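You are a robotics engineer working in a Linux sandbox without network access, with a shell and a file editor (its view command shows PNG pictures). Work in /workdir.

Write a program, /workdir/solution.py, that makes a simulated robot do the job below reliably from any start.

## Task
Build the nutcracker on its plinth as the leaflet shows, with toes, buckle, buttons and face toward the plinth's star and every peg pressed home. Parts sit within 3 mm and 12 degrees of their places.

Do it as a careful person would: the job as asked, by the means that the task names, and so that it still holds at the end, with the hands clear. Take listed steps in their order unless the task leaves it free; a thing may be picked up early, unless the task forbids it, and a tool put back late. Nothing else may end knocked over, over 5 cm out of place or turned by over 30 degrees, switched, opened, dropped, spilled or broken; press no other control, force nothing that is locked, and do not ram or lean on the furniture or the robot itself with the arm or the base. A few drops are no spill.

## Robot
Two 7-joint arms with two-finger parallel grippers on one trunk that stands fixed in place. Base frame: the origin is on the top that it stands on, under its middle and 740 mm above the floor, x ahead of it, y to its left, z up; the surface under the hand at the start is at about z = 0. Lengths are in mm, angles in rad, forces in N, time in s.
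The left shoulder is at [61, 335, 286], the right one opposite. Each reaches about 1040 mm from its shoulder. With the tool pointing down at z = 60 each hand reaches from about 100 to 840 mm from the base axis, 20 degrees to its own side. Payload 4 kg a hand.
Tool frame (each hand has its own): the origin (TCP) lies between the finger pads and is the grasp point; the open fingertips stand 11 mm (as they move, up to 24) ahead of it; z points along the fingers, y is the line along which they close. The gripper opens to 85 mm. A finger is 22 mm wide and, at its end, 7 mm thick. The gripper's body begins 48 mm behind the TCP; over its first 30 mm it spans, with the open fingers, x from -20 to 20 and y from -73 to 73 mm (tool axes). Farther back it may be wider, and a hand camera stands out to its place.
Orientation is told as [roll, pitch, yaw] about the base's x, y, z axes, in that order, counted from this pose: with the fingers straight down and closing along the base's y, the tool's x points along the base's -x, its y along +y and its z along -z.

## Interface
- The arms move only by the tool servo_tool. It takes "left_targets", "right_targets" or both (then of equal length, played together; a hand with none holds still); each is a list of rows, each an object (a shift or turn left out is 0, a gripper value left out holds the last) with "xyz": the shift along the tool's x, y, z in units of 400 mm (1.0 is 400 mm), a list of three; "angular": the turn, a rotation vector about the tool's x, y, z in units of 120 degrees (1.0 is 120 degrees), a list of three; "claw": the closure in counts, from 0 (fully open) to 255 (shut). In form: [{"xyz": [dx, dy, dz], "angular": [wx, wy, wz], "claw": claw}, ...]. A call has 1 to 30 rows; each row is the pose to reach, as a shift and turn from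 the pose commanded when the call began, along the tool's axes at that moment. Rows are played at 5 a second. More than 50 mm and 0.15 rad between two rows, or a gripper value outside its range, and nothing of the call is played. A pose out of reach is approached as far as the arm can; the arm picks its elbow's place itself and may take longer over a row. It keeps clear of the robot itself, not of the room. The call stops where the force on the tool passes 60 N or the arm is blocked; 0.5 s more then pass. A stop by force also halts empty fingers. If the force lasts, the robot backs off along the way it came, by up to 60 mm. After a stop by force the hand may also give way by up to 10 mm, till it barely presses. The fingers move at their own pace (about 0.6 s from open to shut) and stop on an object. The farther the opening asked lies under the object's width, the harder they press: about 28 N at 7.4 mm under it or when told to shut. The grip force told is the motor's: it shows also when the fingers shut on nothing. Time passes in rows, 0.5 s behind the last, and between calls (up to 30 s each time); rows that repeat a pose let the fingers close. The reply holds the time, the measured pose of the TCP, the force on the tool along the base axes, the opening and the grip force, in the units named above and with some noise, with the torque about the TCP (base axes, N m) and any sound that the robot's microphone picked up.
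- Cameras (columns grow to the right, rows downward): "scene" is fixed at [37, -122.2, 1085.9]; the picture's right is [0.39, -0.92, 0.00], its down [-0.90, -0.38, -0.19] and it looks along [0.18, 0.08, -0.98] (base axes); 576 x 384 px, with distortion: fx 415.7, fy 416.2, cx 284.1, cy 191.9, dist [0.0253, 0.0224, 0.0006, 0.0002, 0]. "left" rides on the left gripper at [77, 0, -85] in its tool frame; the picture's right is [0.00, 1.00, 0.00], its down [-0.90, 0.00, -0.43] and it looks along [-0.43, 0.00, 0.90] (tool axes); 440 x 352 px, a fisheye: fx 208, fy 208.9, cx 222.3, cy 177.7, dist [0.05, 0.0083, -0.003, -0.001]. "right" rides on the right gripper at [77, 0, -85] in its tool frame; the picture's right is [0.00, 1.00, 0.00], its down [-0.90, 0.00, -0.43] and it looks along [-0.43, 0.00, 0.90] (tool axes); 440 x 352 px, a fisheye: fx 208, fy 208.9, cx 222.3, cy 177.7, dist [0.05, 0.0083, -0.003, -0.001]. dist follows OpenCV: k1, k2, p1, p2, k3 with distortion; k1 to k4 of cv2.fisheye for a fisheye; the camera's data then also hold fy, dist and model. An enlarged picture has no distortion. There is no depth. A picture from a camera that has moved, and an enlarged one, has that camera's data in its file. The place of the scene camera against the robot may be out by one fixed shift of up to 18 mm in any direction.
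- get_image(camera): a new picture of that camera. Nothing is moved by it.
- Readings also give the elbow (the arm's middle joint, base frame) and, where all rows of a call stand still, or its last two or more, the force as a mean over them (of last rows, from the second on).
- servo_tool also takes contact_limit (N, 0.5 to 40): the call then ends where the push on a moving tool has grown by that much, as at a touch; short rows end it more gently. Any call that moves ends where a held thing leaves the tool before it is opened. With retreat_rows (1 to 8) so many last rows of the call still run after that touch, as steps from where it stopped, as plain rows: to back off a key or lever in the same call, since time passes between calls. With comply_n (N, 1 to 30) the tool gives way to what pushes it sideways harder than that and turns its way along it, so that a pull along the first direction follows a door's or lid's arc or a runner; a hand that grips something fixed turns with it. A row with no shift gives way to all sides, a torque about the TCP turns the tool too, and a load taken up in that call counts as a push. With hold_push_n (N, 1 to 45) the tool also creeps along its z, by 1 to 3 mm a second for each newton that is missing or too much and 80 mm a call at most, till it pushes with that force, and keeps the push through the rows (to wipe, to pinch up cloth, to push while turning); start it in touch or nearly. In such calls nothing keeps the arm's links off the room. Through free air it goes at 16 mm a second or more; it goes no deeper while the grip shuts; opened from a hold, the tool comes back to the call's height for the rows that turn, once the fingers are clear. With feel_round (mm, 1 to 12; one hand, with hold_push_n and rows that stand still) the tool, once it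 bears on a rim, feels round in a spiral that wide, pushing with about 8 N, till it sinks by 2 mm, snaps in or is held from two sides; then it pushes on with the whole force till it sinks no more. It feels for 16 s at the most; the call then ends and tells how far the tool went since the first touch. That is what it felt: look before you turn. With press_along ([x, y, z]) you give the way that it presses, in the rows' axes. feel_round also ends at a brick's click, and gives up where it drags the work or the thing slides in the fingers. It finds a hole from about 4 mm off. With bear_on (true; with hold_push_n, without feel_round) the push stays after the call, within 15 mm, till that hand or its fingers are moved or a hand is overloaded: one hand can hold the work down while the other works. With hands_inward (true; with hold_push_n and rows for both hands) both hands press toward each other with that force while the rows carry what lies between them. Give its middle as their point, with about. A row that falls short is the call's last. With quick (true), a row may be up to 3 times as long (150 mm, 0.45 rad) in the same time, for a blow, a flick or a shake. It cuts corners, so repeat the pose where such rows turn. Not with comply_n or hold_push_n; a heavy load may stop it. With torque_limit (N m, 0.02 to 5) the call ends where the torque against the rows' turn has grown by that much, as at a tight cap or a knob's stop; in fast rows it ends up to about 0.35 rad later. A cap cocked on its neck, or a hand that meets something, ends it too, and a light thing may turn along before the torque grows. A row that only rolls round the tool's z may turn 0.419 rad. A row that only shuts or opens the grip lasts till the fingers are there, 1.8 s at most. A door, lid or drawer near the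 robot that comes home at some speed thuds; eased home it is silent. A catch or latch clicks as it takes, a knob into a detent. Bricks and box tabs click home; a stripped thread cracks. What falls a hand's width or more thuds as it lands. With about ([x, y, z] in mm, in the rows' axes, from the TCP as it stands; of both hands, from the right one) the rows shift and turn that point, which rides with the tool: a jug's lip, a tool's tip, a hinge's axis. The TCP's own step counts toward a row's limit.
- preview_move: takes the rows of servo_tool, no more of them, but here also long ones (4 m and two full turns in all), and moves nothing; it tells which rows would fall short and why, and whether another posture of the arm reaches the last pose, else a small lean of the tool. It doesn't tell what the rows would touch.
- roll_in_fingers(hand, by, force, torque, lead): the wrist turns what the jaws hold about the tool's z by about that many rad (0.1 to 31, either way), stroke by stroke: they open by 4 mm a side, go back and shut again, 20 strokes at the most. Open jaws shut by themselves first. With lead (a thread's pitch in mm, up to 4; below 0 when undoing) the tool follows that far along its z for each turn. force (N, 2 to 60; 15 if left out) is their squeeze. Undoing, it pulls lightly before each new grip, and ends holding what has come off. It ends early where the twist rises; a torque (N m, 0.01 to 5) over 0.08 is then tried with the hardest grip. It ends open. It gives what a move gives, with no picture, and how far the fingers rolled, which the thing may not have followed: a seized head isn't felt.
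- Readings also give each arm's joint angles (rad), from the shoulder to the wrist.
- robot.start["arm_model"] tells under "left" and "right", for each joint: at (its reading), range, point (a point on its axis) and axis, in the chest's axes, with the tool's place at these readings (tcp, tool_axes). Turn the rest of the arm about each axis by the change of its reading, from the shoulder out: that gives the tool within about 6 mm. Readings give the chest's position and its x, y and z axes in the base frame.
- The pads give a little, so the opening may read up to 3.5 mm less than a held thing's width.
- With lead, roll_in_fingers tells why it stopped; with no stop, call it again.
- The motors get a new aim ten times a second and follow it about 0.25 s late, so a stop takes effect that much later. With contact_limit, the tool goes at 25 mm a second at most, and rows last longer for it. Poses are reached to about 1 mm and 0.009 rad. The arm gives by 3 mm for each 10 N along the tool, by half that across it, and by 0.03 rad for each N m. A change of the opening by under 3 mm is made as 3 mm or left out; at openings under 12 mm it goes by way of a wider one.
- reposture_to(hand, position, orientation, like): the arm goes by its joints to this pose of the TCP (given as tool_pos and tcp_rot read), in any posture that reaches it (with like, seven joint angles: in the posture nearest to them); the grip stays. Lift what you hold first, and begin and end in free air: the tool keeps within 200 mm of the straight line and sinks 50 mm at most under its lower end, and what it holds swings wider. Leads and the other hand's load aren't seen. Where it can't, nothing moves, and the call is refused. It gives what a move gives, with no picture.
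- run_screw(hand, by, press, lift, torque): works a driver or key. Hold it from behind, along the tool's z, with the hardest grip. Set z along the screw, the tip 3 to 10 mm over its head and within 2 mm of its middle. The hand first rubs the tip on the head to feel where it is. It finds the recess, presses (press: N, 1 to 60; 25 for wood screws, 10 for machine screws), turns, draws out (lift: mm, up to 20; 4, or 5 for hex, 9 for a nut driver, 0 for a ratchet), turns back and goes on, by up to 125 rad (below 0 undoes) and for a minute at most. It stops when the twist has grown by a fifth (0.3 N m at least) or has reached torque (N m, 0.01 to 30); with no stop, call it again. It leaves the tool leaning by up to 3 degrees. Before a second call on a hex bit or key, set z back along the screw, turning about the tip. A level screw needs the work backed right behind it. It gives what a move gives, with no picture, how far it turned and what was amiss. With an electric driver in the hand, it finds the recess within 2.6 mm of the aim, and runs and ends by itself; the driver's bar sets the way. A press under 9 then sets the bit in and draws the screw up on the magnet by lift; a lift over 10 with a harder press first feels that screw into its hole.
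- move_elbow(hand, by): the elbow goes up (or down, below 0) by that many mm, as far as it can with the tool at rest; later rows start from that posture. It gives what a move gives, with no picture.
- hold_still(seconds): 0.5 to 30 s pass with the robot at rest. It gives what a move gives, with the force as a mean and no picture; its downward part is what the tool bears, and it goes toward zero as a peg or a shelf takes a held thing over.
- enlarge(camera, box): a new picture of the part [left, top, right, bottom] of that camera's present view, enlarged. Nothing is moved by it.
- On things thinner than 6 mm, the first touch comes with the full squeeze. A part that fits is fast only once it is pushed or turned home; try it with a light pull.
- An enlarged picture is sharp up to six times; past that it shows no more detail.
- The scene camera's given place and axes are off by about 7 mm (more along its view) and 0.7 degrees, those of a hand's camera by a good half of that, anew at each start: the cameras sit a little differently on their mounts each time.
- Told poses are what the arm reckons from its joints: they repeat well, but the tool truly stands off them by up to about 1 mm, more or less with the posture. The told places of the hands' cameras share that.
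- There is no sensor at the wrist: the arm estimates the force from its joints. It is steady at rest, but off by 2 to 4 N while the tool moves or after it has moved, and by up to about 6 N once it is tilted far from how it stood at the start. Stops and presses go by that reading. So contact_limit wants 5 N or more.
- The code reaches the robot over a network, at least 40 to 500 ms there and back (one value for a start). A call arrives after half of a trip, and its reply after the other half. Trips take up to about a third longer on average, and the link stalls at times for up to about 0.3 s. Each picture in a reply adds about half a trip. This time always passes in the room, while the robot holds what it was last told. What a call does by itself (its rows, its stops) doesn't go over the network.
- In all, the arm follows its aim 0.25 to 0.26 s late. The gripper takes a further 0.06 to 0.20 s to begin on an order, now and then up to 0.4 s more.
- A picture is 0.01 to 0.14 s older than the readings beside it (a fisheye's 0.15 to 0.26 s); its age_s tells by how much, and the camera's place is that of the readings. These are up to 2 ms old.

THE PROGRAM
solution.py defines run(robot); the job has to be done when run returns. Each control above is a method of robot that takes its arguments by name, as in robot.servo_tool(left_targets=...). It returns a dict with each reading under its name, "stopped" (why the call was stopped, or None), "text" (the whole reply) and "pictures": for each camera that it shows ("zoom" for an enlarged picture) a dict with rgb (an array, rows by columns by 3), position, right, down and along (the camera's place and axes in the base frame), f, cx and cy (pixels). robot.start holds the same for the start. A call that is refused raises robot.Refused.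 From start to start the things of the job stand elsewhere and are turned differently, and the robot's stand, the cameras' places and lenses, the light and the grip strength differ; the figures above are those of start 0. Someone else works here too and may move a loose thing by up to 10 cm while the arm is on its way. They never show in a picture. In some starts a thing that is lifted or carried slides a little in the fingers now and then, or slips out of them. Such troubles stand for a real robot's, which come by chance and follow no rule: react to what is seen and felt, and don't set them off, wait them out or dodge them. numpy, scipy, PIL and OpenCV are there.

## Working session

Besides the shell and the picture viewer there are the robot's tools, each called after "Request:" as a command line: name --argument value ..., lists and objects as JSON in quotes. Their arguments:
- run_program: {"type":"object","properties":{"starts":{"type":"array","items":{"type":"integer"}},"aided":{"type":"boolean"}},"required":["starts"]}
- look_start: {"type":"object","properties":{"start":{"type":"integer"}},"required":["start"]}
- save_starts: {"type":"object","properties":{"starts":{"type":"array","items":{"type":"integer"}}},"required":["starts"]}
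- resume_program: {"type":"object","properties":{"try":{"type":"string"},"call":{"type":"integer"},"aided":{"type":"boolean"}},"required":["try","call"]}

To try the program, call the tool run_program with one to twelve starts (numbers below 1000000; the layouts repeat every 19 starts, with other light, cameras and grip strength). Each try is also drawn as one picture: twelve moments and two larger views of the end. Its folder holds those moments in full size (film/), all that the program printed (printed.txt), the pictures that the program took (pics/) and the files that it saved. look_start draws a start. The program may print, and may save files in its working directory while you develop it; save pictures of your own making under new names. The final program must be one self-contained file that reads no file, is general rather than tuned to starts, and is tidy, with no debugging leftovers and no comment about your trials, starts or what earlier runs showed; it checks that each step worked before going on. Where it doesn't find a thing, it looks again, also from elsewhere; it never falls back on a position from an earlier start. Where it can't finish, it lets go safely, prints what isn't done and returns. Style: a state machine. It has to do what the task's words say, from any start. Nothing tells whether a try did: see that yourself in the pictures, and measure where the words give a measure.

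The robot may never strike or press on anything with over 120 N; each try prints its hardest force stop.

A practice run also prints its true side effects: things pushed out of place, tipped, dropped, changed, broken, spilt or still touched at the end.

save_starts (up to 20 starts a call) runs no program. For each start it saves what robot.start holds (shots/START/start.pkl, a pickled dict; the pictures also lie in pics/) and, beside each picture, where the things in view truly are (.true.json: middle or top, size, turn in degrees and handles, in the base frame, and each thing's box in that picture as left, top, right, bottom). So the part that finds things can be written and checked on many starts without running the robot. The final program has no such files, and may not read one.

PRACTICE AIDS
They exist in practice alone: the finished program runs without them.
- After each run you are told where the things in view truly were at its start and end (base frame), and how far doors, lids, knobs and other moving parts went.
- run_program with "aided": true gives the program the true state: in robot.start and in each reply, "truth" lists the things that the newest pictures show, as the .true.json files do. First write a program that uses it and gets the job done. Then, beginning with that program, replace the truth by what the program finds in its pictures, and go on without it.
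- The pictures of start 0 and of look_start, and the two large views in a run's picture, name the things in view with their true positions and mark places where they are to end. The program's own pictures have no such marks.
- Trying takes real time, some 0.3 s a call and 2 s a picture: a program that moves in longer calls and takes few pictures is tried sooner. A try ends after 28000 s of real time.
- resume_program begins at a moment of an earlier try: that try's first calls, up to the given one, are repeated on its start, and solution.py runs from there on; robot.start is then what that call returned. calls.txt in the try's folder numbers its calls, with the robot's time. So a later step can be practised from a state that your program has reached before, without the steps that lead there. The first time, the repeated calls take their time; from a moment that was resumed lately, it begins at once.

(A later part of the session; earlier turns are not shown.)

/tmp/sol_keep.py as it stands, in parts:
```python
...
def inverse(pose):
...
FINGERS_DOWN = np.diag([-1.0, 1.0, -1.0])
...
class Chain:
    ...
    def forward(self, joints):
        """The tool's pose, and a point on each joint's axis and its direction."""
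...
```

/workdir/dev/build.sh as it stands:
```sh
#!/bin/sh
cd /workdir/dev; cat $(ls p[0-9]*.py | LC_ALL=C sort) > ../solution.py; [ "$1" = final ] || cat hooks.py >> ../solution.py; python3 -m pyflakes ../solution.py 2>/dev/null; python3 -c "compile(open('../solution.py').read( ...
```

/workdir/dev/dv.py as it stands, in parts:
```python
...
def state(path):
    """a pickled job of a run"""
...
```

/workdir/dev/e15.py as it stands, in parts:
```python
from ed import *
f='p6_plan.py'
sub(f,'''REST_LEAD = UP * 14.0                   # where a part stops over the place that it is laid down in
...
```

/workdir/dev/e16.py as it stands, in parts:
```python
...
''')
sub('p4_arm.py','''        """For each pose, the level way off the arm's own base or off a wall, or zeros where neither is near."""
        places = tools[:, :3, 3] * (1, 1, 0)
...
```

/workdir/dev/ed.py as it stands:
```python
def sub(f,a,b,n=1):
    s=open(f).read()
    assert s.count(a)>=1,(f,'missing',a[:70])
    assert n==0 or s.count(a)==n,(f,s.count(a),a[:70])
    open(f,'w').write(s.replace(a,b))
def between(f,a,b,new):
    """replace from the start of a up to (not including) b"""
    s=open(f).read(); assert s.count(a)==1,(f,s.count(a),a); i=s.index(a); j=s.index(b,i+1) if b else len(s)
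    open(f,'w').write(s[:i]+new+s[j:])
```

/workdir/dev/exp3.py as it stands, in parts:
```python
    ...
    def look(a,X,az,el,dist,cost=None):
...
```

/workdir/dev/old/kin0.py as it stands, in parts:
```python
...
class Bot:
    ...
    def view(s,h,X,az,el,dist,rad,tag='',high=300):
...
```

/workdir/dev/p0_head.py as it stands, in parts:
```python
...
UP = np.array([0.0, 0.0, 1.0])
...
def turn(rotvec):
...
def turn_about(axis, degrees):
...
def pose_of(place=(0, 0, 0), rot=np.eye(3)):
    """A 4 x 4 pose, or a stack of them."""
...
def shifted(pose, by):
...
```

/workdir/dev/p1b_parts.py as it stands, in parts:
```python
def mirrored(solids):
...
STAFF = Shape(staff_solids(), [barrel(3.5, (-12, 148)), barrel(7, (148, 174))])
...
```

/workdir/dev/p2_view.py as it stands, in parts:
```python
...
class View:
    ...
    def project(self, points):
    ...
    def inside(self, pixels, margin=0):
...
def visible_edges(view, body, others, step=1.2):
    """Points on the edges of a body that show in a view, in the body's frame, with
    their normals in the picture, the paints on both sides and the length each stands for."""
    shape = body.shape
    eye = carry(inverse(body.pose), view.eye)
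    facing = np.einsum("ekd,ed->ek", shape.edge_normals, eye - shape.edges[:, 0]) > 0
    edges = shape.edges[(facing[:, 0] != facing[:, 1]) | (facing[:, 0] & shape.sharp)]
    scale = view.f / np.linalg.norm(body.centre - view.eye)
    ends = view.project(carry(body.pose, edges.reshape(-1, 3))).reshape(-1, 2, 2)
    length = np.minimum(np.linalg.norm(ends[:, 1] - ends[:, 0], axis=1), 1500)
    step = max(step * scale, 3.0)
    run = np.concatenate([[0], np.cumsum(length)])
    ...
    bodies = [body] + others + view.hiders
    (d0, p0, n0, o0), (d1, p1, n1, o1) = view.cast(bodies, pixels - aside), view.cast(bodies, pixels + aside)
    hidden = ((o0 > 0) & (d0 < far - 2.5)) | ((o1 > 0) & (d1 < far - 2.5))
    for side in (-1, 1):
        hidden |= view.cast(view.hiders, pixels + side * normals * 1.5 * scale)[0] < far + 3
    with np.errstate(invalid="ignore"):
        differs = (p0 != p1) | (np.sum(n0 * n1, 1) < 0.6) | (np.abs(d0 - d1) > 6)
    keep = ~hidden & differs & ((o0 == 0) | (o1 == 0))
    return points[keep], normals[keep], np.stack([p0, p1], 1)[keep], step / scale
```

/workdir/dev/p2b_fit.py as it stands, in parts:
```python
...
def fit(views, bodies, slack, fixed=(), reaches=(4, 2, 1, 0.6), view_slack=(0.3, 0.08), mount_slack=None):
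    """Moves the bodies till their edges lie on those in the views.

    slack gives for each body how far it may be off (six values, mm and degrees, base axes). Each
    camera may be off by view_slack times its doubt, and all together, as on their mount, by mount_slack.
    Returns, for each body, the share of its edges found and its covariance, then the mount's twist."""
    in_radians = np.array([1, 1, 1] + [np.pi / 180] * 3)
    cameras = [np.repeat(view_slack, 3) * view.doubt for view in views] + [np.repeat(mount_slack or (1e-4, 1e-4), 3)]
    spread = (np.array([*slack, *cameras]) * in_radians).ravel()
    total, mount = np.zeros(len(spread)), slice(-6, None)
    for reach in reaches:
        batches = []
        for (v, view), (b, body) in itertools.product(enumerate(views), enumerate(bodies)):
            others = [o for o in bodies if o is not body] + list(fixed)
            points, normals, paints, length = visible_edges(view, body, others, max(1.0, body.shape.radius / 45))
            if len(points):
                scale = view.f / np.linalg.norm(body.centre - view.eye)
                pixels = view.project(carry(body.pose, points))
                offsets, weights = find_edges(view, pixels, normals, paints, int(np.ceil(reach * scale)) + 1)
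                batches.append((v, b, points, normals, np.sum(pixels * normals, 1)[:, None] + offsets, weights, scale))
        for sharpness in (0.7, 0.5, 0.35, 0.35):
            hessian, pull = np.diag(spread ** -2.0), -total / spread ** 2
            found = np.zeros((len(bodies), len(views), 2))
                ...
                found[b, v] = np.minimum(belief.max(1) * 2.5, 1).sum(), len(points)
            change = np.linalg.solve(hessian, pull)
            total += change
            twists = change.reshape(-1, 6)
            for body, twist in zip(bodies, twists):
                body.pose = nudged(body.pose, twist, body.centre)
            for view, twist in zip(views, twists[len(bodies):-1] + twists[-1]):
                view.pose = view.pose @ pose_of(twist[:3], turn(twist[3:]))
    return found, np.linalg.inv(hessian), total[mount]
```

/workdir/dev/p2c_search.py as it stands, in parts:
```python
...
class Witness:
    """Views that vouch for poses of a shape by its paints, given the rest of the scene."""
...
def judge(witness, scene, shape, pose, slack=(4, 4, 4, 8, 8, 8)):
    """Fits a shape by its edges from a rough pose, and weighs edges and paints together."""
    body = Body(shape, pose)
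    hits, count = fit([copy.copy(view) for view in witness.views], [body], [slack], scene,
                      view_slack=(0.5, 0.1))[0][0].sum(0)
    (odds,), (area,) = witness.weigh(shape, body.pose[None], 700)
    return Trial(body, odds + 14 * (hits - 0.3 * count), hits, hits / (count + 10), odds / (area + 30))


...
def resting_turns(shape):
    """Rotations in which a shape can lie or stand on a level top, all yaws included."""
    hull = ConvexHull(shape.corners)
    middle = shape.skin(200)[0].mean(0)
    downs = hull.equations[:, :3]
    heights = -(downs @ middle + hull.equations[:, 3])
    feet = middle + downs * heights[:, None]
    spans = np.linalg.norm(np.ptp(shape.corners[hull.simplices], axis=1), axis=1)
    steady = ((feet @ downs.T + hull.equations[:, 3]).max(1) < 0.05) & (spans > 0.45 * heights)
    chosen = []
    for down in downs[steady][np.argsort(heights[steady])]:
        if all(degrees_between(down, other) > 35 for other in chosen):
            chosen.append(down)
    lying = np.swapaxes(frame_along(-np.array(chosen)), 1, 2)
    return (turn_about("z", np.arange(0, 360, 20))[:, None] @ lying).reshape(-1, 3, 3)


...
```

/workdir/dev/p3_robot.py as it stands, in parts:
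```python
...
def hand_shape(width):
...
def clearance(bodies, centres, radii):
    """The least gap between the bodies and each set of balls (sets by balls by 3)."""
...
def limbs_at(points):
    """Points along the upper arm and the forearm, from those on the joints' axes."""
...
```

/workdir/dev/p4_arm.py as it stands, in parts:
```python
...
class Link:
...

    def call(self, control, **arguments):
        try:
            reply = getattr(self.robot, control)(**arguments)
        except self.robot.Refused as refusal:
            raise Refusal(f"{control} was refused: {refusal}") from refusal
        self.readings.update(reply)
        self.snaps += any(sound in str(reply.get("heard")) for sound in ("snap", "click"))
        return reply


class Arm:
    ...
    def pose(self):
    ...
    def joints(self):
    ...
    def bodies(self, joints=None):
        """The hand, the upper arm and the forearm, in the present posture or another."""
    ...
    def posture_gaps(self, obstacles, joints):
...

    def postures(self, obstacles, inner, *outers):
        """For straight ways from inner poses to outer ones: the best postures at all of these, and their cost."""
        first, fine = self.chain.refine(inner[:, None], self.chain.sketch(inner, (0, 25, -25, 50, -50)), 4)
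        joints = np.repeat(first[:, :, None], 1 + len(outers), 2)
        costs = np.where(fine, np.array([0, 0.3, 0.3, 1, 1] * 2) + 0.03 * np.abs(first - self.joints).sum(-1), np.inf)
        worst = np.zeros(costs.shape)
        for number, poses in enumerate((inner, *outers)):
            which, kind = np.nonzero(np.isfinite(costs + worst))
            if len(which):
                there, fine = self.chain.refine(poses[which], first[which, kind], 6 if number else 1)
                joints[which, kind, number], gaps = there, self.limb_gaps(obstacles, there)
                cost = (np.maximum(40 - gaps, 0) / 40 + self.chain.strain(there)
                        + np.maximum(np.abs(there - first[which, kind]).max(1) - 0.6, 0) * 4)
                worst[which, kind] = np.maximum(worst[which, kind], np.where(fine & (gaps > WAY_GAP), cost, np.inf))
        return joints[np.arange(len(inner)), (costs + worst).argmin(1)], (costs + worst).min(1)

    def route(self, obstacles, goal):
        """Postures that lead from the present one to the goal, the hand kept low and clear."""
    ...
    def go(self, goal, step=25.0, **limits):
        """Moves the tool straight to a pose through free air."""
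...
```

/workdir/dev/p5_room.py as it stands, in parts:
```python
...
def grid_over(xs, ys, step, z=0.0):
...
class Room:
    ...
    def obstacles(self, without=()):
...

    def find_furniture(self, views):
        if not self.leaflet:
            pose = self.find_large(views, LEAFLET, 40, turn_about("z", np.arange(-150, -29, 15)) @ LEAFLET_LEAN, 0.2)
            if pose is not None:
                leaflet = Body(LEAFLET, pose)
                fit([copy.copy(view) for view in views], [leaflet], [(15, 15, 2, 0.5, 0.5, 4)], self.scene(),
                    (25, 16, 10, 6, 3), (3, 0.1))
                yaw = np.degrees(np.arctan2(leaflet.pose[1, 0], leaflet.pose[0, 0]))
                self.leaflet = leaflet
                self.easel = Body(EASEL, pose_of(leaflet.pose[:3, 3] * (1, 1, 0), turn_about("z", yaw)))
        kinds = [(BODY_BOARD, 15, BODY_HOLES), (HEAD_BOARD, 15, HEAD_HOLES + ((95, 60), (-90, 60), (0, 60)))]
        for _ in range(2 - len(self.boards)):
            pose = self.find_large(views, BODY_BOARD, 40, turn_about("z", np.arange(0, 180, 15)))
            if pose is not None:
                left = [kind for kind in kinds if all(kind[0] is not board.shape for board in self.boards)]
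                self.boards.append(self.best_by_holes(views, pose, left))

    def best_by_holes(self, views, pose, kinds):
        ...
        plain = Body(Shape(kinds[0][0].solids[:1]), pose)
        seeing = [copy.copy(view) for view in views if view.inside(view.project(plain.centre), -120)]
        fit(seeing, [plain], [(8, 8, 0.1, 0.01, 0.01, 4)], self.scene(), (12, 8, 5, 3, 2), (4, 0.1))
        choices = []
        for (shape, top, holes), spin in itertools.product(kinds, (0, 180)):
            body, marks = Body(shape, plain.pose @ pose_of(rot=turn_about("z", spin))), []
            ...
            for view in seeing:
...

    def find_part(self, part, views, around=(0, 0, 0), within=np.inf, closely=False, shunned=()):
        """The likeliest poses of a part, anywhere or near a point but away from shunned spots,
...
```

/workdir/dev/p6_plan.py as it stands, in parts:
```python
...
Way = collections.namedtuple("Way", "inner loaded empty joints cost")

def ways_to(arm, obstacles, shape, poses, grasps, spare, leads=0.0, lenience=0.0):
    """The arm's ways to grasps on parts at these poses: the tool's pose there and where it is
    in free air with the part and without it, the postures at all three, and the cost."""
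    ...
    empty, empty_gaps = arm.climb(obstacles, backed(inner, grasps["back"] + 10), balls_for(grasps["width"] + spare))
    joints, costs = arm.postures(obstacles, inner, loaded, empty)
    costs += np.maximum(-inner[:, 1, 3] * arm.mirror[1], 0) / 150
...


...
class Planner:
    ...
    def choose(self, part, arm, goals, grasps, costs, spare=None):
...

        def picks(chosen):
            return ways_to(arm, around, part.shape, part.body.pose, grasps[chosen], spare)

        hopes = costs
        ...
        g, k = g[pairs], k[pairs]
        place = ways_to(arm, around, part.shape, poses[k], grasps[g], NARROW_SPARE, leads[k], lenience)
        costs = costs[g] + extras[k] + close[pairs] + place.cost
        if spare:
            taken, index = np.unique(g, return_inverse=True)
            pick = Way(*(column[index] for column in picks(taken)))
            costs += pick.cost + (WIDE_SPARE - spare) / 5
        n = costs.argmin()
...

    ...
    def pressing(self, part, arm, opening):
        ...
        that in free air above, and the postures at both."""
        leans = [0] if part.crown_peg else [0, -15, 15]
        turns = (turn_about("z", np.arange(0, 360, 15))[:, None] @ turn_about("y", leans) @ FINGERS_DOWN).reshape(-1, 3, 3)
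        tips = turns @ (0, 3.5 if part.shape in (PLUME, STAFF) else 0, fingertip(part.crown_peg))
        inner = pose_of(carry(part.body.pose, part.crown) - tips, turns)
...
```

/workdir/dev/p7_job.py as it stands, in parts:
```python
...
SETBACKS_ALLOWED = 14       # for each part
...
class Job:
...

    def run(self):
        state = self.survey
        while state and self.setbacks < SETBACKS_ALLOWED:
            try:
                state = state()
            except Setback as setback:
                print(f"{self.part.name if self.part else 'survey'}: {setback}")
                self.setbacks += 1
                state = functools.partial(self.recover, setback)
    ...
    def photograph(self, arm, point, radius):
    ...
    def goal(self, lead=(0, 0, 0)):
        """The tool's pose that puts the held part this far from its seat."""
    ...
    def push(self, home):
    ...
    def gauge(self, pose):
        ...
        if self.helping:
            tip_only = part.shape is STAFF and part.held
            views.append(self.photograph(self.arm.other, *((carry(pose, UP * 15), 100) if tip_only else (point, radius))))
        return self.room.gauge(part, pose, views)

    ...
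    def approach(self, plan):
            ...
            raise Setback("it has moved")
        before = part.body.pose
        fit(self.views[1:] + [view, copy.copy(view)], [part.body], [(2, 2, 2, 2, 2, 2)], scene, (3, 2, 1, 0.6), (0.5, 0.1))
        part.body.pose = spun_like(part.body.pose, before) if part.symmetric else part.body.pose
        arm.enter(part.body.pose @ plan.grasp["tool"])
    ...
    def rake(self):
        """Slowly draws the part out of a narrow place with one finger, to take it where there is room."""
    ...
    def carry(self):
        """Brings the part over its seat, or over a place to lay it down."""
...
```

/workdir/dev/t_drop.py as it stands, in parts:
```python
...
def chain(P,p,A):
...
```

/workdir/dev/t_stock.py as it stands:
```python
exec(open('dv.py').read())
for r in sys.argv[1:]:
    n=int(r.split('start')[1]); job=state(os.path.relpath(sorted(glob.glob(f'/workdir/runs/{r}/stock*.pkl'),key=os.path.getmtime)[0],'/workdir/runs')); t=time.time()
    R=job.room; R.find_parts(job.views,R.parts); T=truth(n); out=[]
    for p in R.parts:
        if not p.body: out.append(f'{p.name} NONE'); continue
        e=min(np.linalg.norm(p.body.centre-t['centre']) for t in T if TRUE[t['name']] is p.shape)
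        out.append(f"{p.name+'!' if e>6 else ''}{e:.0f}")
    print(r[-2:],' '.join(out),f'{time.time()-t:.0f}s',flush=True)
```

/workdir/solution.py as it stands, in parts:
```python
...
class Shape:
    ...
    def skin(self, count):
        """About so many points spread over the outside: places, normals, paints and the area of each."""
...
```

```bash
cd /workdir/dev; cat > e18.py <<'E'
from ed import *
sub('p4_arm.py','''    def postures(self, obstacles, inner, *outers):
        """For straight ways from inner poses to outer ones: the best postures at all of these, and their cost."""
''','''    def postures(self, obstacles, inner, *outers, like=None):
        """For straight ways from inner poses to outer ones: the best postures at all of these, and their cost.
        The wrist is kept like that at the other end of a load's way, as turning it over swings the load high."""
''')
sub('p4_arm.py','''        worst = np.zeros(costs.shape)
''','''        if like is not None:
            costs += 0.7 * np.maximum(np.abs(first - like[..., None, :])[..., 4:6].sum(-1) - 2, 0)
        worst = np.zeros(costs.shape)
''')
sub('p6_plan.py','spare, leads=0.0, lenience=0.0):\n    """The arm','spare, leads=0.0, lenience=0.0, like=None):\n    """The arm')
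sub('p6_plan.py','arm.postures(obstacles, inner, loaded, empty)','arm.postures(obstacles, inner, loaded, empty, like=like)')
sub('p6_plan.py','''        def picks(chosen):
            return ways_to(arm, around, part.shape, part.body.pose, grasps[chosen], spare)
''','''        def picks(chosen, like=None):
            return ways_to(arm, around, part.shape, part.body.pose, grasps[chosen], spare, like=like)
''')
sub('p6_plan.py','''NARROW_SPARE, leads[k], lenience)
''','''NARROW_SPARE, leads[k], lenience,
                        like=None if spare else arm.joints)
''')
sub('p6_plan.py','''            taken, index = np.unique(g, return_inverse=True)
            pick = Way(*(column[index] for column in picks(taken)))
''','''            pick = picks(g, like=place.joints[:, 1])
''')
E
python3 e18.py; cat > t_high2.py <<'E'
from dv import *
out=[]
for run in sys.argv[1:]:
  for f in sorted(glob.glob(f'../runs/{run}/state*_pick.pkl'),key=lambda f:int(f.split('state')[1].split('_')[0])):
    job=state(f[8:]); part=job.part; t=time.time(); plan=p0=job.planner.plan(part,job.arms); t=time.time()-t
    if not plan: print(f,'none'); continue
    arm=plan.arm; R=job.link.readings; h=arm.hand; T=plan.pick.loaded
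    R[h+'_joint angles']=plan.pick.joints[1]; R[h+'_tool_pos']=T[:3,3]; R[h+'_tcp_rot']=Rotation.from_matrix(T[:3,:3]@FINGERS_DOWN).as_euler('xyz'); R[h+'_grip_width']=plan.grasp['width']-2
    arm.load,arm.held_width,part.held,arm.grip=part.shape,plan.grasp['width'],True,inverse(plan.grasp['tool'])
    plan=job.planner.plan(part,job.arms)
    if not plan: print(f,'none held'); continue
    around=job.room.obstacles()+arm.other.bodies(arm.other.parked[1])
    try: nodes=arm.route(around,plan.place.joints[1])
    except NoWay: print(f,'noway'); continue
    J=np.concatenate([np.linspace(a,b,int(np.abs(b-a).max()*20)+2) for a,b in zip(nodes,nodes[1:])]); P=arm.chain.forward(J)[0][:,:3,3]
    L=np.linalg.norm(np.diff(P,axis=0),axis=1).sum(); out.append((P[:,2].max(),P[:,2].mean(),L,P[:,0].min(),len(J)/20,p0.cost,not p0.goal.seat,t))
    if P[:,2].max()>450 or P[:,0].min()<60 or L>900: print(f[8:],job.part.name,arm.hand,'ends',P[[0,-1]].round().tolist(),'max z %.0f mean %.0f len %.0f minx %.0f span %.1f c %.1f'%out[-1][:6],len(nodes),(nodes[-1]-nodes[0]).round(1),flush=True)
print(len(out),np.mean(out,0),np.percentile(out,90,axis=0))
E
(python3 t_high2.py 033_start60 033_start62 033_start64 033_start66 > /tmp/a.txt 2>&1 &  python3 t_high2.py 033_start61 033_start63 033_start67 033_start70 034_start71 > /tmp/b.txt 2>&1; wait); cut -c1-230 /tmp/a.txt /tmp/b.txt
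```

```text
033_start60/state503_pick.pkl head right ends [[435.0, 48.0, 139.0], [406.0, -98.0, 227.0]] max z 281 mean 220 len 902 minx 239 span 2.1 c 7.8 4 [-1.7  0.3 -0.8  0.6 -1.2  0.9 -0.9]
033_start60/state688_pick.pkl staff right ends [[446.0, -401.0, 286.0], [422.0, -29.0, 363.0]] max z 555 mean 437 len 623 minx 422 span 1.1 c 1.9 3 [ 0.9  0.2  0.  -0.5  0.   0.3 -1. ]
../runs/033_start62/state597_pick.pkl noway
58 [229.31 194.7  359.81 287.23   1.95   5.3    0.07   3.84] [321.49 239.3  498.3  413.07   2.97  10.18   0.     7.02]
033_start63/state243_pick.pkl drum right ends [[37.0, -509.0, 148.0], [381.0, -69.0, 136.0]] max z 335 mean 239 len 1209 minx -11 span 4.2 c 4.5 4 [ 2.5  0.2  0.  -0.3 -0.5 -0.1 -0.4]
../runs/033_start67/state565_pick.pkl none
../runs/033_start70/state706_pick.pkl none
56 [230.78 194.09 349.99 290.51   2.04   5.41   0.12   4.38] [334.47 234.96 510.62 397.77   3.4   10.62   1.     9.94]
```

```bash
cd /workdir/runs; grep -A7 "^PICK.*#597" 033_start62/log.txt | cut -c1-170; grep -A3 "^PICK.*#565" 033_start67/log.txt | cut -c1-170; grep -A3 "^PICK.*#706" 033_start70/log.txt | cut -c1-170; cd ../dev; cat > t_nw.py <<'E'
from dv import *
job=state('033_start62/state597_pick.pkl'); part=job.part; plan=job.planner.plan(part,job.arms); arm=plan.arm
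print(part.name,part.body.centre,arm.hand,plan.cost,plan.goal.seat,plan.pick.joints[1],plan.place.joints[1],plan.pick.loaded[:3,3],plan.place.loaded[:3,3],job.room.figure.pose[:3,3])
R=job.link.readings; h=arm.hand; T=plan.pick.loaded
R[h+'_joint angles']=plan.pick.joints[1]; R[h+'_tool_pos']=T[:3,3]; R[h+'_tcp_rot']=Rotation.from_matrix(T[:3,:3]@FINGERS_DOWN).as_euler('xyz'); R[h+'_grip_width']=plan.grasp['width']-2
arm.load,arm.held_width,part.held,arm.grip=part.shape,plan.grasp['width'],True,inverse(plan.grasp['tool'])
plan=job.planner.plan(part,job.arms); print(plan.cost,plan.place.joints[1])
around=job.room.obstacles()+arm.other.bodies(arm.other.parked[1])
print(arm.posture_gaps(around,np.linspace(arm.joints,plan.place.joints[1],12)))
for i in range(6):
    try: print(len(arm.route(around,plan.place.joints[1])))
    except NoWay: print('noway')
E
python3 t_nw.py
```

```text
PICK head #597 t=1175 real=1457
   plan l c=7.0 g=1.5 w=35+13.0 as=0 at=[-10.6  16.5  24. ] lean 20/90 (0, 12, 160)
    #598 l lim=None claw=115 w=46.4 F=[-2.7  0.9 -3.1] off=  
   follow o058 first 0.01/-2.9 best[1] 0.00/0.0 moved None
RECOVER head #605 t=1197 real=1480 it has moved
CHOOSE head #606 t=1199 real=1481
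LOCATE head #606 t=1199 real=1481
   pin o059 6226.0 [391.6 310.1  33.7] tilt 90 first 0.54/2.2 best[0] 0.54/2.2
PICK head #565 t=1092 real=1344
   plan None
   plan l c=9.9 g=5.5 w=53+9.0 as=0 at=[ 7.9 -8.3 14.8] lean 20/20 [523.  244.7  17.9]
    #566 l lim=None claw=74 w=60.1 F=[ 2.3  0.8 -2.5] off=  
PICK plume #706 t=1234 real=1582
   plan None
   plan r c=10.7 g=3.8 w=15+9.0 as=0 at=[19.3 -6.6 16.2] lean 45/45 [ 158.6 -298.4    7.5]
    #707 r lim=None claw=177 w=25.9 F=[-1.3  0.1  1. ] off=  
head [346.73 250.2   31.54] left 7.297756103713957 (0, 12, 160) [ 0.05  0.27  0.21  2.27 -0.55  0.8   0.75] [2.57 0.98 0.51 2.42 0.88 1.13 0.11] [330.11 259.21 141.43] [206.1  105.22 230.29] [234.89  96.48   0.25]
3.827708131805527 [2.57 0.98 0.51 2.42 0.88 1.13 0.11]
[ 28.3    3.87 -12.27 -20.6  -21.61 -18.5  -12.21   3.53 -47.24 -38.2  -12.83  21.97]
noway
noway
5
noway
noway
6
```

```bash
cd /workdir/dev; cat p0_head.py; sed -n 1,84p p1b_parts.py; sed -n 1,67p p3_robot.py; ./build.sh final; awk 'length>120{print FILENAME":"FNR": "length}' p[0-9]*.py
```

```text
"""Builds the wooden nutcracker on its plinth with two arms and their hand cameras."""
import collections
import contextlib
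import copy
import functools
import itertools

import cv2
import numpy as np
from scipy.sparse.csgraph import dijkstra
from scipy.spatial import ConvexHull
from scipy.spatial.transform import Rotation

HANDS = ("left", "right")
UP = np.array([0.0, 0.0, 1.0])


# ---------------------------------------------------------------- rigid transforms

def unit(v):
    v = np.asarray(v, float)
    return v / (np.linalg.norm(v, axis=-1, keepdims=True) + 1e-12)


def turn(rotvec):
    return Rotation.from_rotvec(np.reshape(rotvec, (-1, 3))).as_matrix().reshape(np.shape(rotvec) + (3,))


def turn_about(axis, degrees):
    return turn(np.multiply.outer(np.radians(degrees), np.eye(3)["xyz".index(axis)]))


def rotvec_of(rot):
    return Rotation.from_matrix(rot.reshape(-1, 3, 3)).as_rotvec().reshape(rot.shape[:-1])


def pose_of(place=(0, 0, 0), rot=np.eye(3)):
    """A 4 x 4 pose, or a stack of them."""
    place, rot = np.asarray(place, float), np.asarray(rot, float)
    pose = np.zeros(np.broadcast_shapes(place.shape[:-1], rot.shape[:-2]) + (4, 4))
    pose[..., :3, :3], pose[..., :3, 3], pose[..., 3, 3] = rot, place, 1
    return pose


def inverse(pose):
    rot = np.swapaxes(pose[..., :3, :3], -1, -2)
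    return pose_of(-(rot @ pose[..., :3, 3:])[..., 0], rot)


def carry(pose, points):
    return np.asarray(points, float) @ np.swapaxes(pose[..., :3, :3], -1, -2) + (
        pose[..., None, :3, 3] if np.ndim(points) > 1 else pose[..., :3, 3])


def shifted(pose, by):
    return pose_of(pose[..., :3, 3] + by, pose[..., :3, :3])


def nudged(pose, twist, pivot):
    """The pose, shifted and turned about a pivot, all in the base frame."""
    rot = turn(twist[..., 3:])
    place = (rot @ (pose[..., :3, 3] - pivot)[..., None])[..., 0] + pivot + twist[..., :3]
    return pose_of(place, rot @ pose[..., :3, :3])


def degrees_between(a, b):
    return np.degrees(np.arccos(np.clip(np.sum(unit(a) * unit(b), -1), -1, 1)))


def gap_between(a, b):
    """Distance (mm) and angle (degrees) between two poses."""
    return (np.linalg.norm(a[:3, 3] - b[:3, 3]),
            np.degrees(np.linalg.norm(rotvec_of(a[:3, :3].T @ b[:3, :3]))))


def spun_like(pose, other):
    """The pose, spun about its own z axis to be as like the other as it can."""
    rot = pose[:3, :3].T @ other[:3, :3]
    return pose @ pose_of(rot=turn_about("z", np.degrees(np.arctan2(rot[1, 0] - rot[0, 1], rot[0, 0] + rot[1, 1]))))

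def mirrored(solids):
    return [Solid(s.corners * [-1, 1, 1], PAINTS[s.paint]) for s in solids]


def plinth_solids():
    rays = [Solid([(r * np.sin(a + da), y, 12 + r * np.cos(a + da)) for y in (-50, -50.8)
                   for r, da in ((0, 0), (3.3, -np.pi / 5), (8, 0), (3.3, np.pi / 5))], "gold")
            for a in np.arange(5) * 2 * np.pi / 5]
    holes = [hole(24, at=at) for at in PLINTH_HOLES]
    return [loft("green", (0, 7), (24, 7), half=(63, 43), sides=16)] + holes + rays


def leg_solids():
    return [peg(0, -10), loft("black", (0, 10.4), (8, 10.4), (12.8, 9.4)), loft("black", (12.8, 9.4), (29, 10.8)),
            loft("gold", (29, 11.15), (33, 11.15)), loft("white", (33, 9.45), (62, 11)), peg(62, 72),
            block("black", (-7.9, 7.9), (-22, 0), (0, 10), 3.2)]


def waist_solids():
    return [loft("blue", (0, 21), (11, 21), half=(10, 0)), loft("blue", (11, 20), (15, 20), half=(10, 0)),
            loft("black", (15, 19), (26, 19), half=(10, 0)), block("gold", (-7, 7), (-20, -18), (15.7, 25.3)),
            block("black", (-4.5, 4.5), (-20.1, -18), (18, 23)),
            hole(0, at=(-13, 0)), hole(0, at=(13, 0)), hole(26, at=(-9, 0)), hole(26, at=(9, 0))]


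def coat_solids():
    half = [peg(0, -10, at=(9, 0)), block("hole", (20.4, 25.6), (-5.1, 5.1), (47.97, 48.03))]
    half += [stud("gold", (10, -20, z), (2.5, 1.5, 2.5)) for z in (10, 22, 34)]
    braids = [block("white", (-8, 8), (-20.5, -19), (z - 0.8, z + 0.8)) for z in (10, 22, 34)]
    return [loft("red", (0, 20), (48, 20), half=(11, 0)), hole(48)] + half + mirrored(half) + braids


def head_solids():
    hair = [(r * np.cos(a), r * np.sin(a), z) for z, r in ((10, 16.7), (12, 17.9), (39, 17.9), (39.9, 16.9))
            for a in np.radians(np.linspace(-16, 196, 21))]
    half = [stud("white", (7.2, -15, 31), (3, 2, 3.3)), stud("black", (7.2, -16.5, 31), (1.9, 1, 1.9)),
            Solid([(11, -16, 23.3), (8, -16, 19.8), (11, -13, 23.3), (8, -14, 19.8), (0, -18, 23), (0, -18, 20)],
                  "black")]
    return [peg(0, -10), loft("skin", (0, 10), (10, 10)), loft("skin", (10, 15), (11.7, 17), (40, 17)), hole(40, 4.2),
            Solid(hair, "white"), block("white", (-7, 7), (-18.5, -11), (2, 14), 1),
            block("red", (-7, 7), (-17.6, -14), (14.5, 19.6)), block("white", (-5.8, 5.8), (-17.9, -14), (15.2, 19)),
            Solid([(-2, -16, 23), (2, -16, 23), (0, -20.5, 23), (0, -16.5, 31)], "skin")] + half + mirrored(half)


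def hat_solids():
    return [peg(0, -10), loft("black", (0, 19.4), (3, 19.4)), loft("black", (3, 18), (42, 20)),
            loft("gold", (4, 18.9), (9, 18.9)), loft("gold", (37, 20.2), (41, 20.2)), hole(42, 3.3)]


def plume_solids():
    return [peg(0, -9, 3), loft("red", (3, 7.65), (7, 7.65), sides=20),
            loft("white", (0, 4.7), (3, 7.4), (10, 7.5), (16, 7.2), (22.5, 5.2), (27, 1.4), sides=20)]


def drum_solids():
    return [peg(0, -10), loft("red", (0.05, 15.25), (4, 15.25)), loft("blue", (0, 14.95), (26, 14.95)),
            loft("red", (22, 15.25), (25.95, 15.25)), loft("white", (25, 14.1), (26.2, 14.1))]


def shoulder_solids():
    tenon = [(x * (2.5 - cut), y * (5 - cut), z) for x in (-1, 1) for y in (-1, 1)
             for z, cut in ((0, 0), (-10.4, 0), (-11.5, 0.9))]
    return [block("gold", (-7, 27), (-9, 9), (0, 6), 1.9), Solid(tenon, "wood")]


def straight_arm_solids():
    limb = dict(at=(18, 0), sides=20)
    return shoulder_solids() + [
        loft("red", (0, 8.4), (-37, 7.1), **limb), loft("gold", (-37, 7.4), (-42, 7.4), **limb),
        loft("white", (-42, 5), (-45, 6.8), (-50, 6.8), (-54, 3.8), **limb)]


def bent_arm_solids():
    return mirrored(shoulder_solids() + [
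        loft("red", (0, 8.4), (-42, 7), at=(18, 0), sides=20), block("red", (12.5, 23.5), (-18.4, 0), (-42, -31), 1.8),
        loft("white", (-43, 9), (-31, 9), at=(18, -27), sides=20), hole(-31, 5.1, (18, -27))])


def staff_solids():
    return [loft("gold", (-12, 2.6), (-11, 3.5), (148, 3.5), sides=16),
            loft("gold", (148, 4), (150, 7), (166, 7), (174, 2), sides=16)]




# ---------------------------------------------------------------- the robot's geometry

FINGERS_DOWN = np.diag([-1.0, 1.0, -1.0])
CAMERA_MOUNT = pose_of([77, 0, -85], turn_about("y", -25.5) @ turn_about("z", 90))
FAR = 60.0      # gaps wider than this are not told apart


def fingertip(width):
    """How far the fingertips stand ahead of the TCP at this opening."""
    return np.sqrt(57.5 ** 2 - (width / 2 - 5.5) ** 2) - 33


@functools.lru_cache(None)
def hand_balls(width):
    """Balls (x, y, z, radius) in the tool's frame that fill the hand, with room to spare behind the pads."""
    pad, tip = width / 2, fingertip(width)
    knuckle = np.array([0, np.interp(width, (0, 40, 85), (54, 59, 63)), np.interp(width, (0, 85), (-62, -86)), 14])
    joint = np.array([0, pad + 22, tip - 51, 14])
    side = [(x, pad + 3.5, tip - z, 3.5) for x in (-7.5, 0, 7.5) for z in (3.5, 10, 17, 25, 34)]
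    side += [(x, pad + y, tip - 0.5, 0.6) for x in (-10.5, 10.5) for y in (0.6, 6.5)]
    side += [(x, pad + 6.5, tip - z, 6.5) for x in (-4, 4) for z in (13, 24, 35)]
    side += [joint, (joint + knuckle) / 2, knuckle, (0, 16, -68, 24), (0, 24, -86, 24)]
    side += [(x, pad + 7, tip - 49, 10) for x in (-8, 8)] + [(x, pad / 2 + 10, tip / 2 - 64, 12) for x in (-10, 10)]
    side += [(62, 28, -152, 28)]
    middle = [(0, 0, -122, 47), (0, 0, -160, 46), (0, 0, -205, 47), (0, 0, -255, 50), (0, 0, -308, 55),
              (81, 0, -98, 25), (54, 0, -110, 16), (-41, 0, -97, 27)]
    return np.concatenate([side, np.multiply(side, (1, -1, 1, 1)), middle])


def balls_for(widths, shape=None, grips=None):
    """For each opening the hand's balls, and behind them those of a shape held at each grip."""
    balls = np.array([hand_balls(round(width)) for width in np.clip(widths, 0, 85)])
    if shape is None:
        return balls
    skin = carry(grips, shape.skin(40)[0])
    return np.concatenate([balls, np.concatenate([skin, np.full(skin.shape[:-1] + (1,), 3.0)], -1)], 1)


@functools.lru_cache(None)
def hand_shape(width):
    pad, tip = width / 2, fingertip(width)
    solids = [loft("hand", (-100, 39), (-310, 42), sides=12), block("hand", (-20, 20), (-43, 43), (-102, -47)),
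              block("hand", (36, 101), (-16, 16), (-124, -87)), block("hand", (-54, -27), (-16, 16), (-119, -81)),
              block("hand", (38, 81), (-50, 50), (-166, -137))]
    for side in (-1, 1):
        solids += [block("hand", (-11, 11), side * np.array([pad, pad + 7]), (tip - 38, tip)),
                   block("hand", (-9, 9), side * np.array([pad + 7, pad + 13]), (tip - 44, tip - 6)),
                   Solid([(x * wide, side * y, z) for x in (-1, 1) for wide, y, z in (
                       (14, pad, tip - 38), (14, pad + 31, tip - 44), (20, 70, -62), (20, 68, -91), (20, 8, -85))],
                       "hand")]
    return Shape(solids)


@functools.lru_cache(None)
def limb_shape(length):
    return Shape([loft("hand", (-45, 50), (length + 45, 50), sides=12)], [barrel(50, (-45, length + 45))])


def frame_along(way):
    """Some rotation whose z axis points that way."""
    way = unit(way)
    across = unit(np.cross(way, [0.31, 0.95, 0.02]))
    return np.stack([across, np.cross(way, across), way], -1)


2532 ../solution.py
p2_view.py:75: 122
p3_robot.py:169: 122
p3_robot.py:189: 124
p5_room.py:191: 134
p5_room.py:211: 127
p5_room.py:250: 127
p5_room.py:310: 125
p5_room.py:323: 125
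p6_plan.py:110: 127
p6_plan.py:177: 121
p6_plan.py:416: 123
p7_job.py:175: 122
p7_job.py:200: 123
p7_job.py:480: 125
```

```bash
cd /workdir/dev; cat > lint.py <<'E'
import ast,collections,re
src=open('/workdir/solution.py').read(); T=ast.parse(src)
loads=collections.Counter(n.id for n in ast.walk(T) if isinstance(n,ast.Name) and isinstance(n.ctx,ast.Load))
attrs=collections.Counter(n.attr for n in ast.walk(T) if isinstance(n,ast.Attribute) and isinstance(n.ctx,ast.Load))
for n in T.body:
    names=[n.name] if isinstance(n,(ast.FunctionDef,ast.ClassDef)) else [a.asname or a.name for a in n.names] if isinstance(n,(ast.Import,ast.ImportFrom)) else [x.id for x in ast.walk(n) if isinstance(x,ast.Name) and isinstance(x.ctx,ast.Store)] if isinstance(n,ast.Assign) else []
    for k in names:
        if not loads[k]: print('unused global',k)
    if isinstance(n,ast.ClassDef):
        for m in n.body:
            if isinstance(m,ast.FunctionDef) and not m.name.startswith('__') and not attrs[m.name]: print('unused method',n.name,m.name)
for a in {n.attr for n in ast.walk(T) if isinstance(n,ast.Attribute) and isinstance(n.ctx,ast.Store)}:
    if not attrs[a]: print('unused attr',a)
for f in ast.walk(T):
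    if isinstance(f,ast.FunctionDef):
        st={x.id for x in ast.walk(f) if isinstance(x,ast.Name) and isinstance(x.ctx,ast.Store)}|{a.arg for a in f.args.args+f.args.kwonlyargs}
        ld={x.id for x in ast.walk(f) if isinstance(x,ast.Name) and isinstance(x.ctx,ast.Load)}
        u=st-ld-{'_','self'}
        if u: print('unused local',f.name,u)
print('no docstring:',[f.name for f in ast.walk(T) if isinstance(f,ast.FunctionDef) and not ast.get_docstring(f) and f.end_lineno-f.lineno>6 and f.name!='__init__'])
print('long',[i+1 for i,l in enumerate(src.split('\n')) if len(l)>120], 'blank3',len(re.findall(r'\n\n\n\n',src)))
E
python3 lint.py; grep -n "fit(" p*.py | cut -c1-170; for x in p2_view.py:75 p3_robot.py:169 p3_robot.py:189 p5_room.py:191 p5_room.py:211 p5_room.py:250 p5_room.py:310 p5_room.py:323 p6_plan.py:110 p6_plan.py:177 p6_plan.py:416 p7_job.py:175 p7_job.py:200 p7_job.py:480; do sed -n "${x#*:}p" ${x%:*}; done
```

```text
unused local fit {'length'}
no docstring: ['head_solids', 'hand_shape', 'call', 'find_furniture', 'run']
long [445, 890, 910, 1453, 1473, 1512, 1572, 1585, 1703, 1770, 2009, 2195, 2220, 2500] blank3 0
p2b_fit.py:28:def fit(views, bodies, slack, fixed=(), reaches=(4, 2, 1, 0.6), view_slack=(0.3, 0.08), mount_slack=None):
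p2c_search.py:74:    hits, count = fit([copy.copy(view) for view in witness.views], [body], [slack], scene,
p5_room.py:171:                fit([copy.copy(view) for view in views], [leaflet], [(15, 15, 2, 0.5, 0.5, 4)], self.scene(),
p5_room.py:187:        fit(seeing, [plain], [(8, 8, 0.1, 0.01, 0.01, 4)], self.scene(), (12, 8, 5, 3, 2), (4, 0.1))
p5_room.py:241:        fit([copy.copy(view) for view in views], [board], [(4, 4, 0.3, 0.02, 0.02, 1)], self.scene([board]),
p5_room.py:323:        hits, count = fit(views, [figure], [(4, 4, 1, 0.3, 0.3, 3)], scene + [body], (8, 5, 3, 2, 1), (1, 0.15))[0][0].sum(0)
p5_room.py:329:        fit(views, [figure, body], [(1, 1, 1, 0.3, 0.3, 1), (2, 2, 2, 3, 3, 3)], scene, (2, 1, 0.6), (0.6, 0.1))
p7_job.py:112:        found, _, twist = fit(views, [plinth], [(5, 5, 1, 0.1, 0.1, 2)], self.room.scene([figure]),
p7_job.py:200:        fit(self.views[1:] + [view, copy.copy(view)], [part.body], [(2, 2, 2, 2, 2, 2)], scene, (3, 2, 1, 0.6), (0.5, 0.1))
        depth, paint = (cv2.resize(a.reshape(pixels.shape[:2]).astype(np.float32), small, interpolation=cv2.INTER_NEAREST)
            np.arctan2(bend * rest[..., 1, 2], bend * rest[..., 0, 2]), bend * np.arccos(np.clip(rest[..., 2, 2], -1, 1)),
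        return np.minimum(clearance(bodies, limbs_at(points), 58), (np.linalg.norm(away, axis=-1) - hand[:, 3] - 55).min(1))
            points = carry(body.pose, np.c_[holes, np.full(len(holes), top)][:, None] + grid_over((-3, 4), (-3, 4), 3).reshape(-1, 3))
        places = places[clearance([self.leaflet, *self.walls, *self.posts], places[:, None] + UP * 10, 0) > 10 * (not closely)]
            poses, _, quality = self.find_part(part, views, part.body.centre if part.body else point, 40 if part.body else 130)
            better = [trial for trial in trials if trial.hits > 1.15 * best.hits + 8 and trial.share > max(best.share, 0.45)]
        hits, count = fit(views, [figure], [(4, 4, 1, 0.3, 0.3, 3)], scene + [body], (8, 5, 3, 2, 1), (1, 0.15))[0][0].sum(0)
                found.append((inverse(body.pose) @ pose_of(place, rot), width, tip + 12 - z.min(), cost, 0, -len(found), True))
    return [poses[3] for poses in rolls if np.diff(carry(np.array(poses), shape.skin(200)[0].mean(0))[:, 2]).min() > 0.5]
        turns = (turn_about("z", np.arange(0, 360, 15))[:, None] @ turn_about("y", leans) @ FINGERS_DOWN).reshape(-1, 3, 3)
            views.append(self.photograph(self.arm.other, *((carry(pose, UP * 15), 100) if tip_only else (point, radius))))
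        fit(self.views[1:] + [view, copy.copy(view)], [part.body], [(2, 2, 2, 2, 2, 2)], scene, (3, 2, 1, 0.6), (0.5, 0.1))
        self.push(shifted(straight @ inverse(part.body.pose) @ inner, carry(home, part.crown) - carry(straight, part.crown)))
```

```bash
cd /workdir/dev; cat > e19.py <<'E'
from ed import *
sub('p0_head.py','''"""Builds the wooden nutcracker on its plinth with two arms and their hand cameras."""
''','''"""Builds the wooden nutcracker on its plinth with two arms and their hand cameras.

Each thing is modelled by a few convex solids. Its pose is searched for by its paints, then fitted by its edges.
A planner chooses the hand and the grasp that suit both where a part lies and where it is to go. The state machine
at the end of this file takes the parts in the leaflet's order:

    survey > take_stock > choose > locate > pick > inspect > carry > align > insert > verify (> press) > choose ...

A part that cannot go straight to its seat goes by way of lay_down, pass_on, set_aside or rake.
A step that fails leads to recover, and from there to a new look. Lengths are in mm, forces in N.
"""
''')
sub('p0_head.py','''def turn(rotvec):
''','''def turn(rotvec):
    """The rotation matrix for a rotation vector (rad), or a stack of them."""
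''')
sub('p0_head.py','''def carry(pose, points):
''','''def carry(pose, points):
    """Points given in a pose's frame, in the frame that the pose is given in."""
''')
s=open('p1b_parts.py').read()
s=s.replace('\ndef mirrored(solids):','\n# ---------------------------------------------------------------- the things on the table\n\ndef mirrored(solids):',1)
open('p1b_parts.py','w').write(s)
sub('p2_view.py','''        depth, paint = (cv2.resize(a.reshape(pixels.shape[:2]).astype(np.float32), small, interpolation=cv2.INTER_NEAREST)
''','''        depth, paint = (cv2.resize(np.float32(a).reshape(pixels.shape[:2]), small, interpolation=cv2.INTER_NEAREST)
''')
sub('p2_view.py','''with
    their normals in the picture, the paints on both sides and the length each stands for."""''','''with
    their normals in the picture and the paints on both sides."""''')
sub('p2_view.py','np.stack([p0, p1], 1)[keep], step / scale','np.stack([p0, p1], 1)[keep]')
sub('p2b_fit.py','points, normals, paints, length = visible_edges','points, normals, paints = visible_edges')
sub('p2b_fit.py','''    Returns, for each body, the share of its edges found and its covariance, then the mount's twist."""''',
'''    Returns how many of the first body's edge points were found in each view, of how many, and the mount's twist."""''')
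sub('p2b_fit.py','    return found, np.linalg.inv(hessian), total[mount]','    return *found[0].T, total[-6:]')
sub('p2b_fit.py','total, mount = np.zeros(len(spread)), slice(-6, None)','total = np.zeros(len(spread))')
between('p2c_search.py','    hits, count = fit([copy.copy(view) for view in witness.views]','    (odds,), (area,)','''    hits, counts, _ = fit(copies(witness.views), [body], [slack], scene, view_slack=(0.5, 0.1))
    hits, count = hits.sum(), counts.sum()
''')
sub('p2b_fit.py','''def fit(views, bodies,''','''def copies(views):
    """Views whose cameras a fit may move without harm."""
    return [copy.copy(view) for view in views]


def fit(views, bodies,''')
sub('p3_robot.py','''            np.arctan2(bend * rest[..., 1, 2], bend * rest[..., 0, 2]), bend * np.arccos(np.clip(rest[..., 2, 2], -1, 1)),
''','''            np.arctan2(bend * rest[..., 1, 2], bend * rest[..., 0, 2]),
            bend * np.arccos(np.clip(rest[..., 2, 2], -1, 1)),
''')
sub('p3_robot.py','''        return np.minimum(clearance(bodies, limbs_at(points), 58), (np.linalg.norm(away, axis=-1) - hand[:, 3] - 55).min(1))
''','''        to_hand = (np.linalg.norm(away, axis=-1) - hand[:, 3] - 55).min(1)
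        return np.minimum(clearance(bodies, limbs_at(points), 58), to_hand)
''')
sub('p3_robot.py','''def hand_shape(width):
''','''def hand_shape(width):
    """The hand at this opening, as it hides things in pictures."""
''')
sub('p4_arm.py','''    def call(self, control, **arguments):
''','''    def call(self, control, **arguments):
        """Works a control, keeps its readings and counts the snaps that are heard."""
''')
sub('p5_room.py','''    def find_furniture(self, views):
''','''    def find_furniture(self, views):
        """Finds the leaflet on its easel and the two boards, as far as they are not known yet."""
''')
sub('p5_room.py','''                fit([copy.copy(view) for view in views], [leaflet], [(15, 15, 2, 0.5, 0.5, 4)], self.scene(),
                    (25, 16, 10, 6, 3), (3, 0.1))
''','''                fit(copies(views), [leaflet], [(15, 15, 2, 0.5, 0.5, 4)], self.scene(), (25, 16, 10, 6, 3), (3, 0.1))
''')
sub('p5_room.py','[copy.copy(view) for view in views if view.inside(view.project(plain.centre), -120)]','copies(view for view in views if view.inside(view.project(plain.centre), -120))')
sub('p5_room.py','''        choices = []
        for (shape, top, holes)''','''        choices, patch = [], grid_over((-3, 4), (-3, 4), 3).reshape(-1, 3)
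        for (shape, top, holes)''')
sub('p5_room.py','[:, None] + grid_over((-3, 4), (-3, 4), 3).reshape(-1, 3))','[:, None] + patch)')
sub('p5_room.py','''        places = places[clearance([self.leaflet, *self.walls, *self.posts], places[:, None] + UP * 10, 0) > 10 * (not closely)]
''','''        room_left = clearance([self.leaflet, *self.walls, *self.posts], places[:, None] + UP * 10, 0)
        places = places[room_left > (0 if closely else 10)]
''')
sub('p5_room.py','''        fit([copy.copy(view) for view in views], [board], [(4, 4, 0.3, 0.02, 0.02, 1)], self.scene([board]),
            (8, 5, 3, 2, 1), (0.5, 0.1))
''','''        fit(copies(views), [board], [(4, 4, 0.3, 0.02, 0.02, 1)], self.scene([board]), (8, 5, 3, 2, 1), (0.5, 0.1))
''')
sub('p5_room.py','''            poses, _, quality = self.find_part(part, views, part.body.centre if part.body else point, 40 if part.body else 130)
            if quality > 1.5:
                trial = judge(Witness(views, self.scene([part.body])), self.scene([part.body]), part.shape, poses[0])
''','''            around, within = (part.body.centre, 40) if part.body else (point, 130)
            poses, _, quality = self.find_part(part, views, around, within)
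            if quality > 1.5:
                scene = self.scene([part.body])
                trial = judge(Witness(views, scene), scene, part.shape, poses[0])
''')
sub('p5_room.py','''            better = [trial for trial in trials if trial.hits > 1.15 * best.hits + 8 and trial.share > max(best.share, 0.45)]
''','''            better = [trial for trial in trials
                      if trial.hits > 1.15 * best.hits + 8 and trial.share > max(best.share, 0.45)]
''')
sub('p5_room.py','''        hits, count = fit(views, [figure], [(4, 4, 1, 0.3, 0.3, 3)], scene + [body], (8, 5, 3, 2, 1), (1, 0.15))[0][0].sum(0)
        if hits < 0.3 * count + 20:
''','''        hits, counts, _ = fit(views, [figure], [(4, 4, 1, 0.3, 0.3, 3)], scene + [body], (8, 5, 3, 2, 1), (1, 0.15))
        if hits.sum() < 0.3 * counts.sum() + 20:
''')
sub('p6_plan.py','''                found.append((inverse(body.pose) @ pose_of(place, rot), width, tip + 12 - z.min(), cost, 0, -len(found), True))
''','''                tool = inverse(body.pose) @ pose_of(place, rot)
                found.append((tool, width, tip + 12 - z.min(), cost, 0, -len(found), True))
''')
sub('p6_plan.py','''    return [poses[3] for poses in rolls if np.diff(carry(np.array(poses), shape.skin(200)[0].mean(0))[:, 2]).min() > 0.5]
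''','''    middle = shape.skin(200)[0].mean(0)
    return [poses[3] for poses in rolls if np.diff(carry(np.array(poses), middle)[:, 2]).min() > 0.5]
''')
sub('p6_plan.py','''        leans = [0] if part.crown_peg else [0, -15, 15]
        turns = (turn_about("z", np.arange(0, 360, 15))[:, None] @ turn_about("y", leans) @ FINGERS_DOWN).reshape(-1, 3, 3)
''','''        leans = turn_about("y", [0] if part.crown_peg else [0, -15, 15]) @ FINGERS_DOWN
        turns = (turn_about("z", np.arange(0, 360, 15))[:, None] @ leans).reshape(-1, 3, 3)
''')
sub('p7_job.py','''        found, _, twist = fit(views, [plinth], [(5, 5, 1, 0.1, 0.1, 2)], self.room.scene([figure]),
                              (12, 8, 5, 3, 2, 1, 0.6), mount_slack=(5, 0.6))
        if np.sum(found[0, :, 0] > 0.4 * found[0, :, 1]) < 3:
''','''        hits, counts, twist = fit(views, [plinth], [(5, 5, 1, 0.1, 0.1, 2)], self.room.scene([figure]),
                                  (12, 8, 5, 3, 2, 1, 0.6), mount_slack=(5, 0.6))
        if np.sum(hits > 0.4 * counts) < 3:
''')
sub('p7_job.py','''            tip_only = part.shape is STAFF and part.held
            views.append(self.photograph(self.arm.other, *((carry(pose, UP * 15), 100) if tip_only else (point, radius))))
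''','''            if part.shape is STAFF and part.held:
                point, radius = carry(pose, UP * 15), 100
            views.append(self.photograph(self.arm.other, point, radius))
''')
sub('p7_job.py','''        before = part.body.pose
        fit(self.views[1:] + [view, copy.copy(view)], [part.body], [(2, 2, 2, 2, 2, 2)], scene, (3, 2, 1, 0.6), (0.5, 0.1))
''','''        before, views = part.body.pose, self.views[1:] + copies([view, view])
        fit(views, [part.body], [(2, 2, 2, 2, 2, 2)], scene, (3, 2, 1, 0.6), (0.5, 0.1))
''')
sub('p7_job.py','''        self.push(shifted(straight @ inverse(part.body.pose) @ inner, carry(home, part.crown) - carry(straight, part.crown)))
''','''        sink = carry(home, part.crown) - carry(straight, part.crown)
        self.push(shifted(straight @ inverse(part.body.pose) @ inner, sink))
''')
sub('p7_job.py','''    def run(self):
        state = self.survey
        while state and self.setbacks < SETBACKS_ALLOWED:
            try:
                state = state()
            except Setback as setback:
''','''    def run(self):
        """Steps through the states. A fit or a plan that has nothing to work on counts as a setback, too."""
        state = self.survey
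        while state and self.setbacks < SETBACKS_ALLOWED:
            try:
                state = state()
            except (Setback, ValueError, IndexError) as setback:
''')
E
python3 e19.py; ./build.sh final; python3 lint.py; sed -n 1,6p p1c_tones.py p2_view.py | head -8; grep -n "^# ------" ../solution.py | cut -c1-5,70-
```

```text
2563 ../solution.py
no docstring: ['head_solids']
long [] blank3 0


# ---------------------------------------------------------------- colours

# How each paint looks in light and shade, as Gaussians over (warmth, greenness, brightness):
# paint, weight, mean and the lower triangle of the covariance's Cholesky factor.
28:#  rigid transforms
93:#  shapes
228:#- the things on the table
357:#- colours
428:#- pictures
626:#- searching for poses
743:#- the robot's geometry
935:#- moving an arm
1288:-- the parts and the room
1622:-- grasps
2051:-- the job
```

```bash
cd /workdir/dev; python3 t_stock.py 033_start70; ./build.sh; df -h /workdir | tail -1; du -sh ../runs
```

```text
70 1 0 1 0 1 1 1 1 1 1 1 20s
2689 ../solution.py
/dev/vda        252G   21G   62G  25% /
19G	../runs
```

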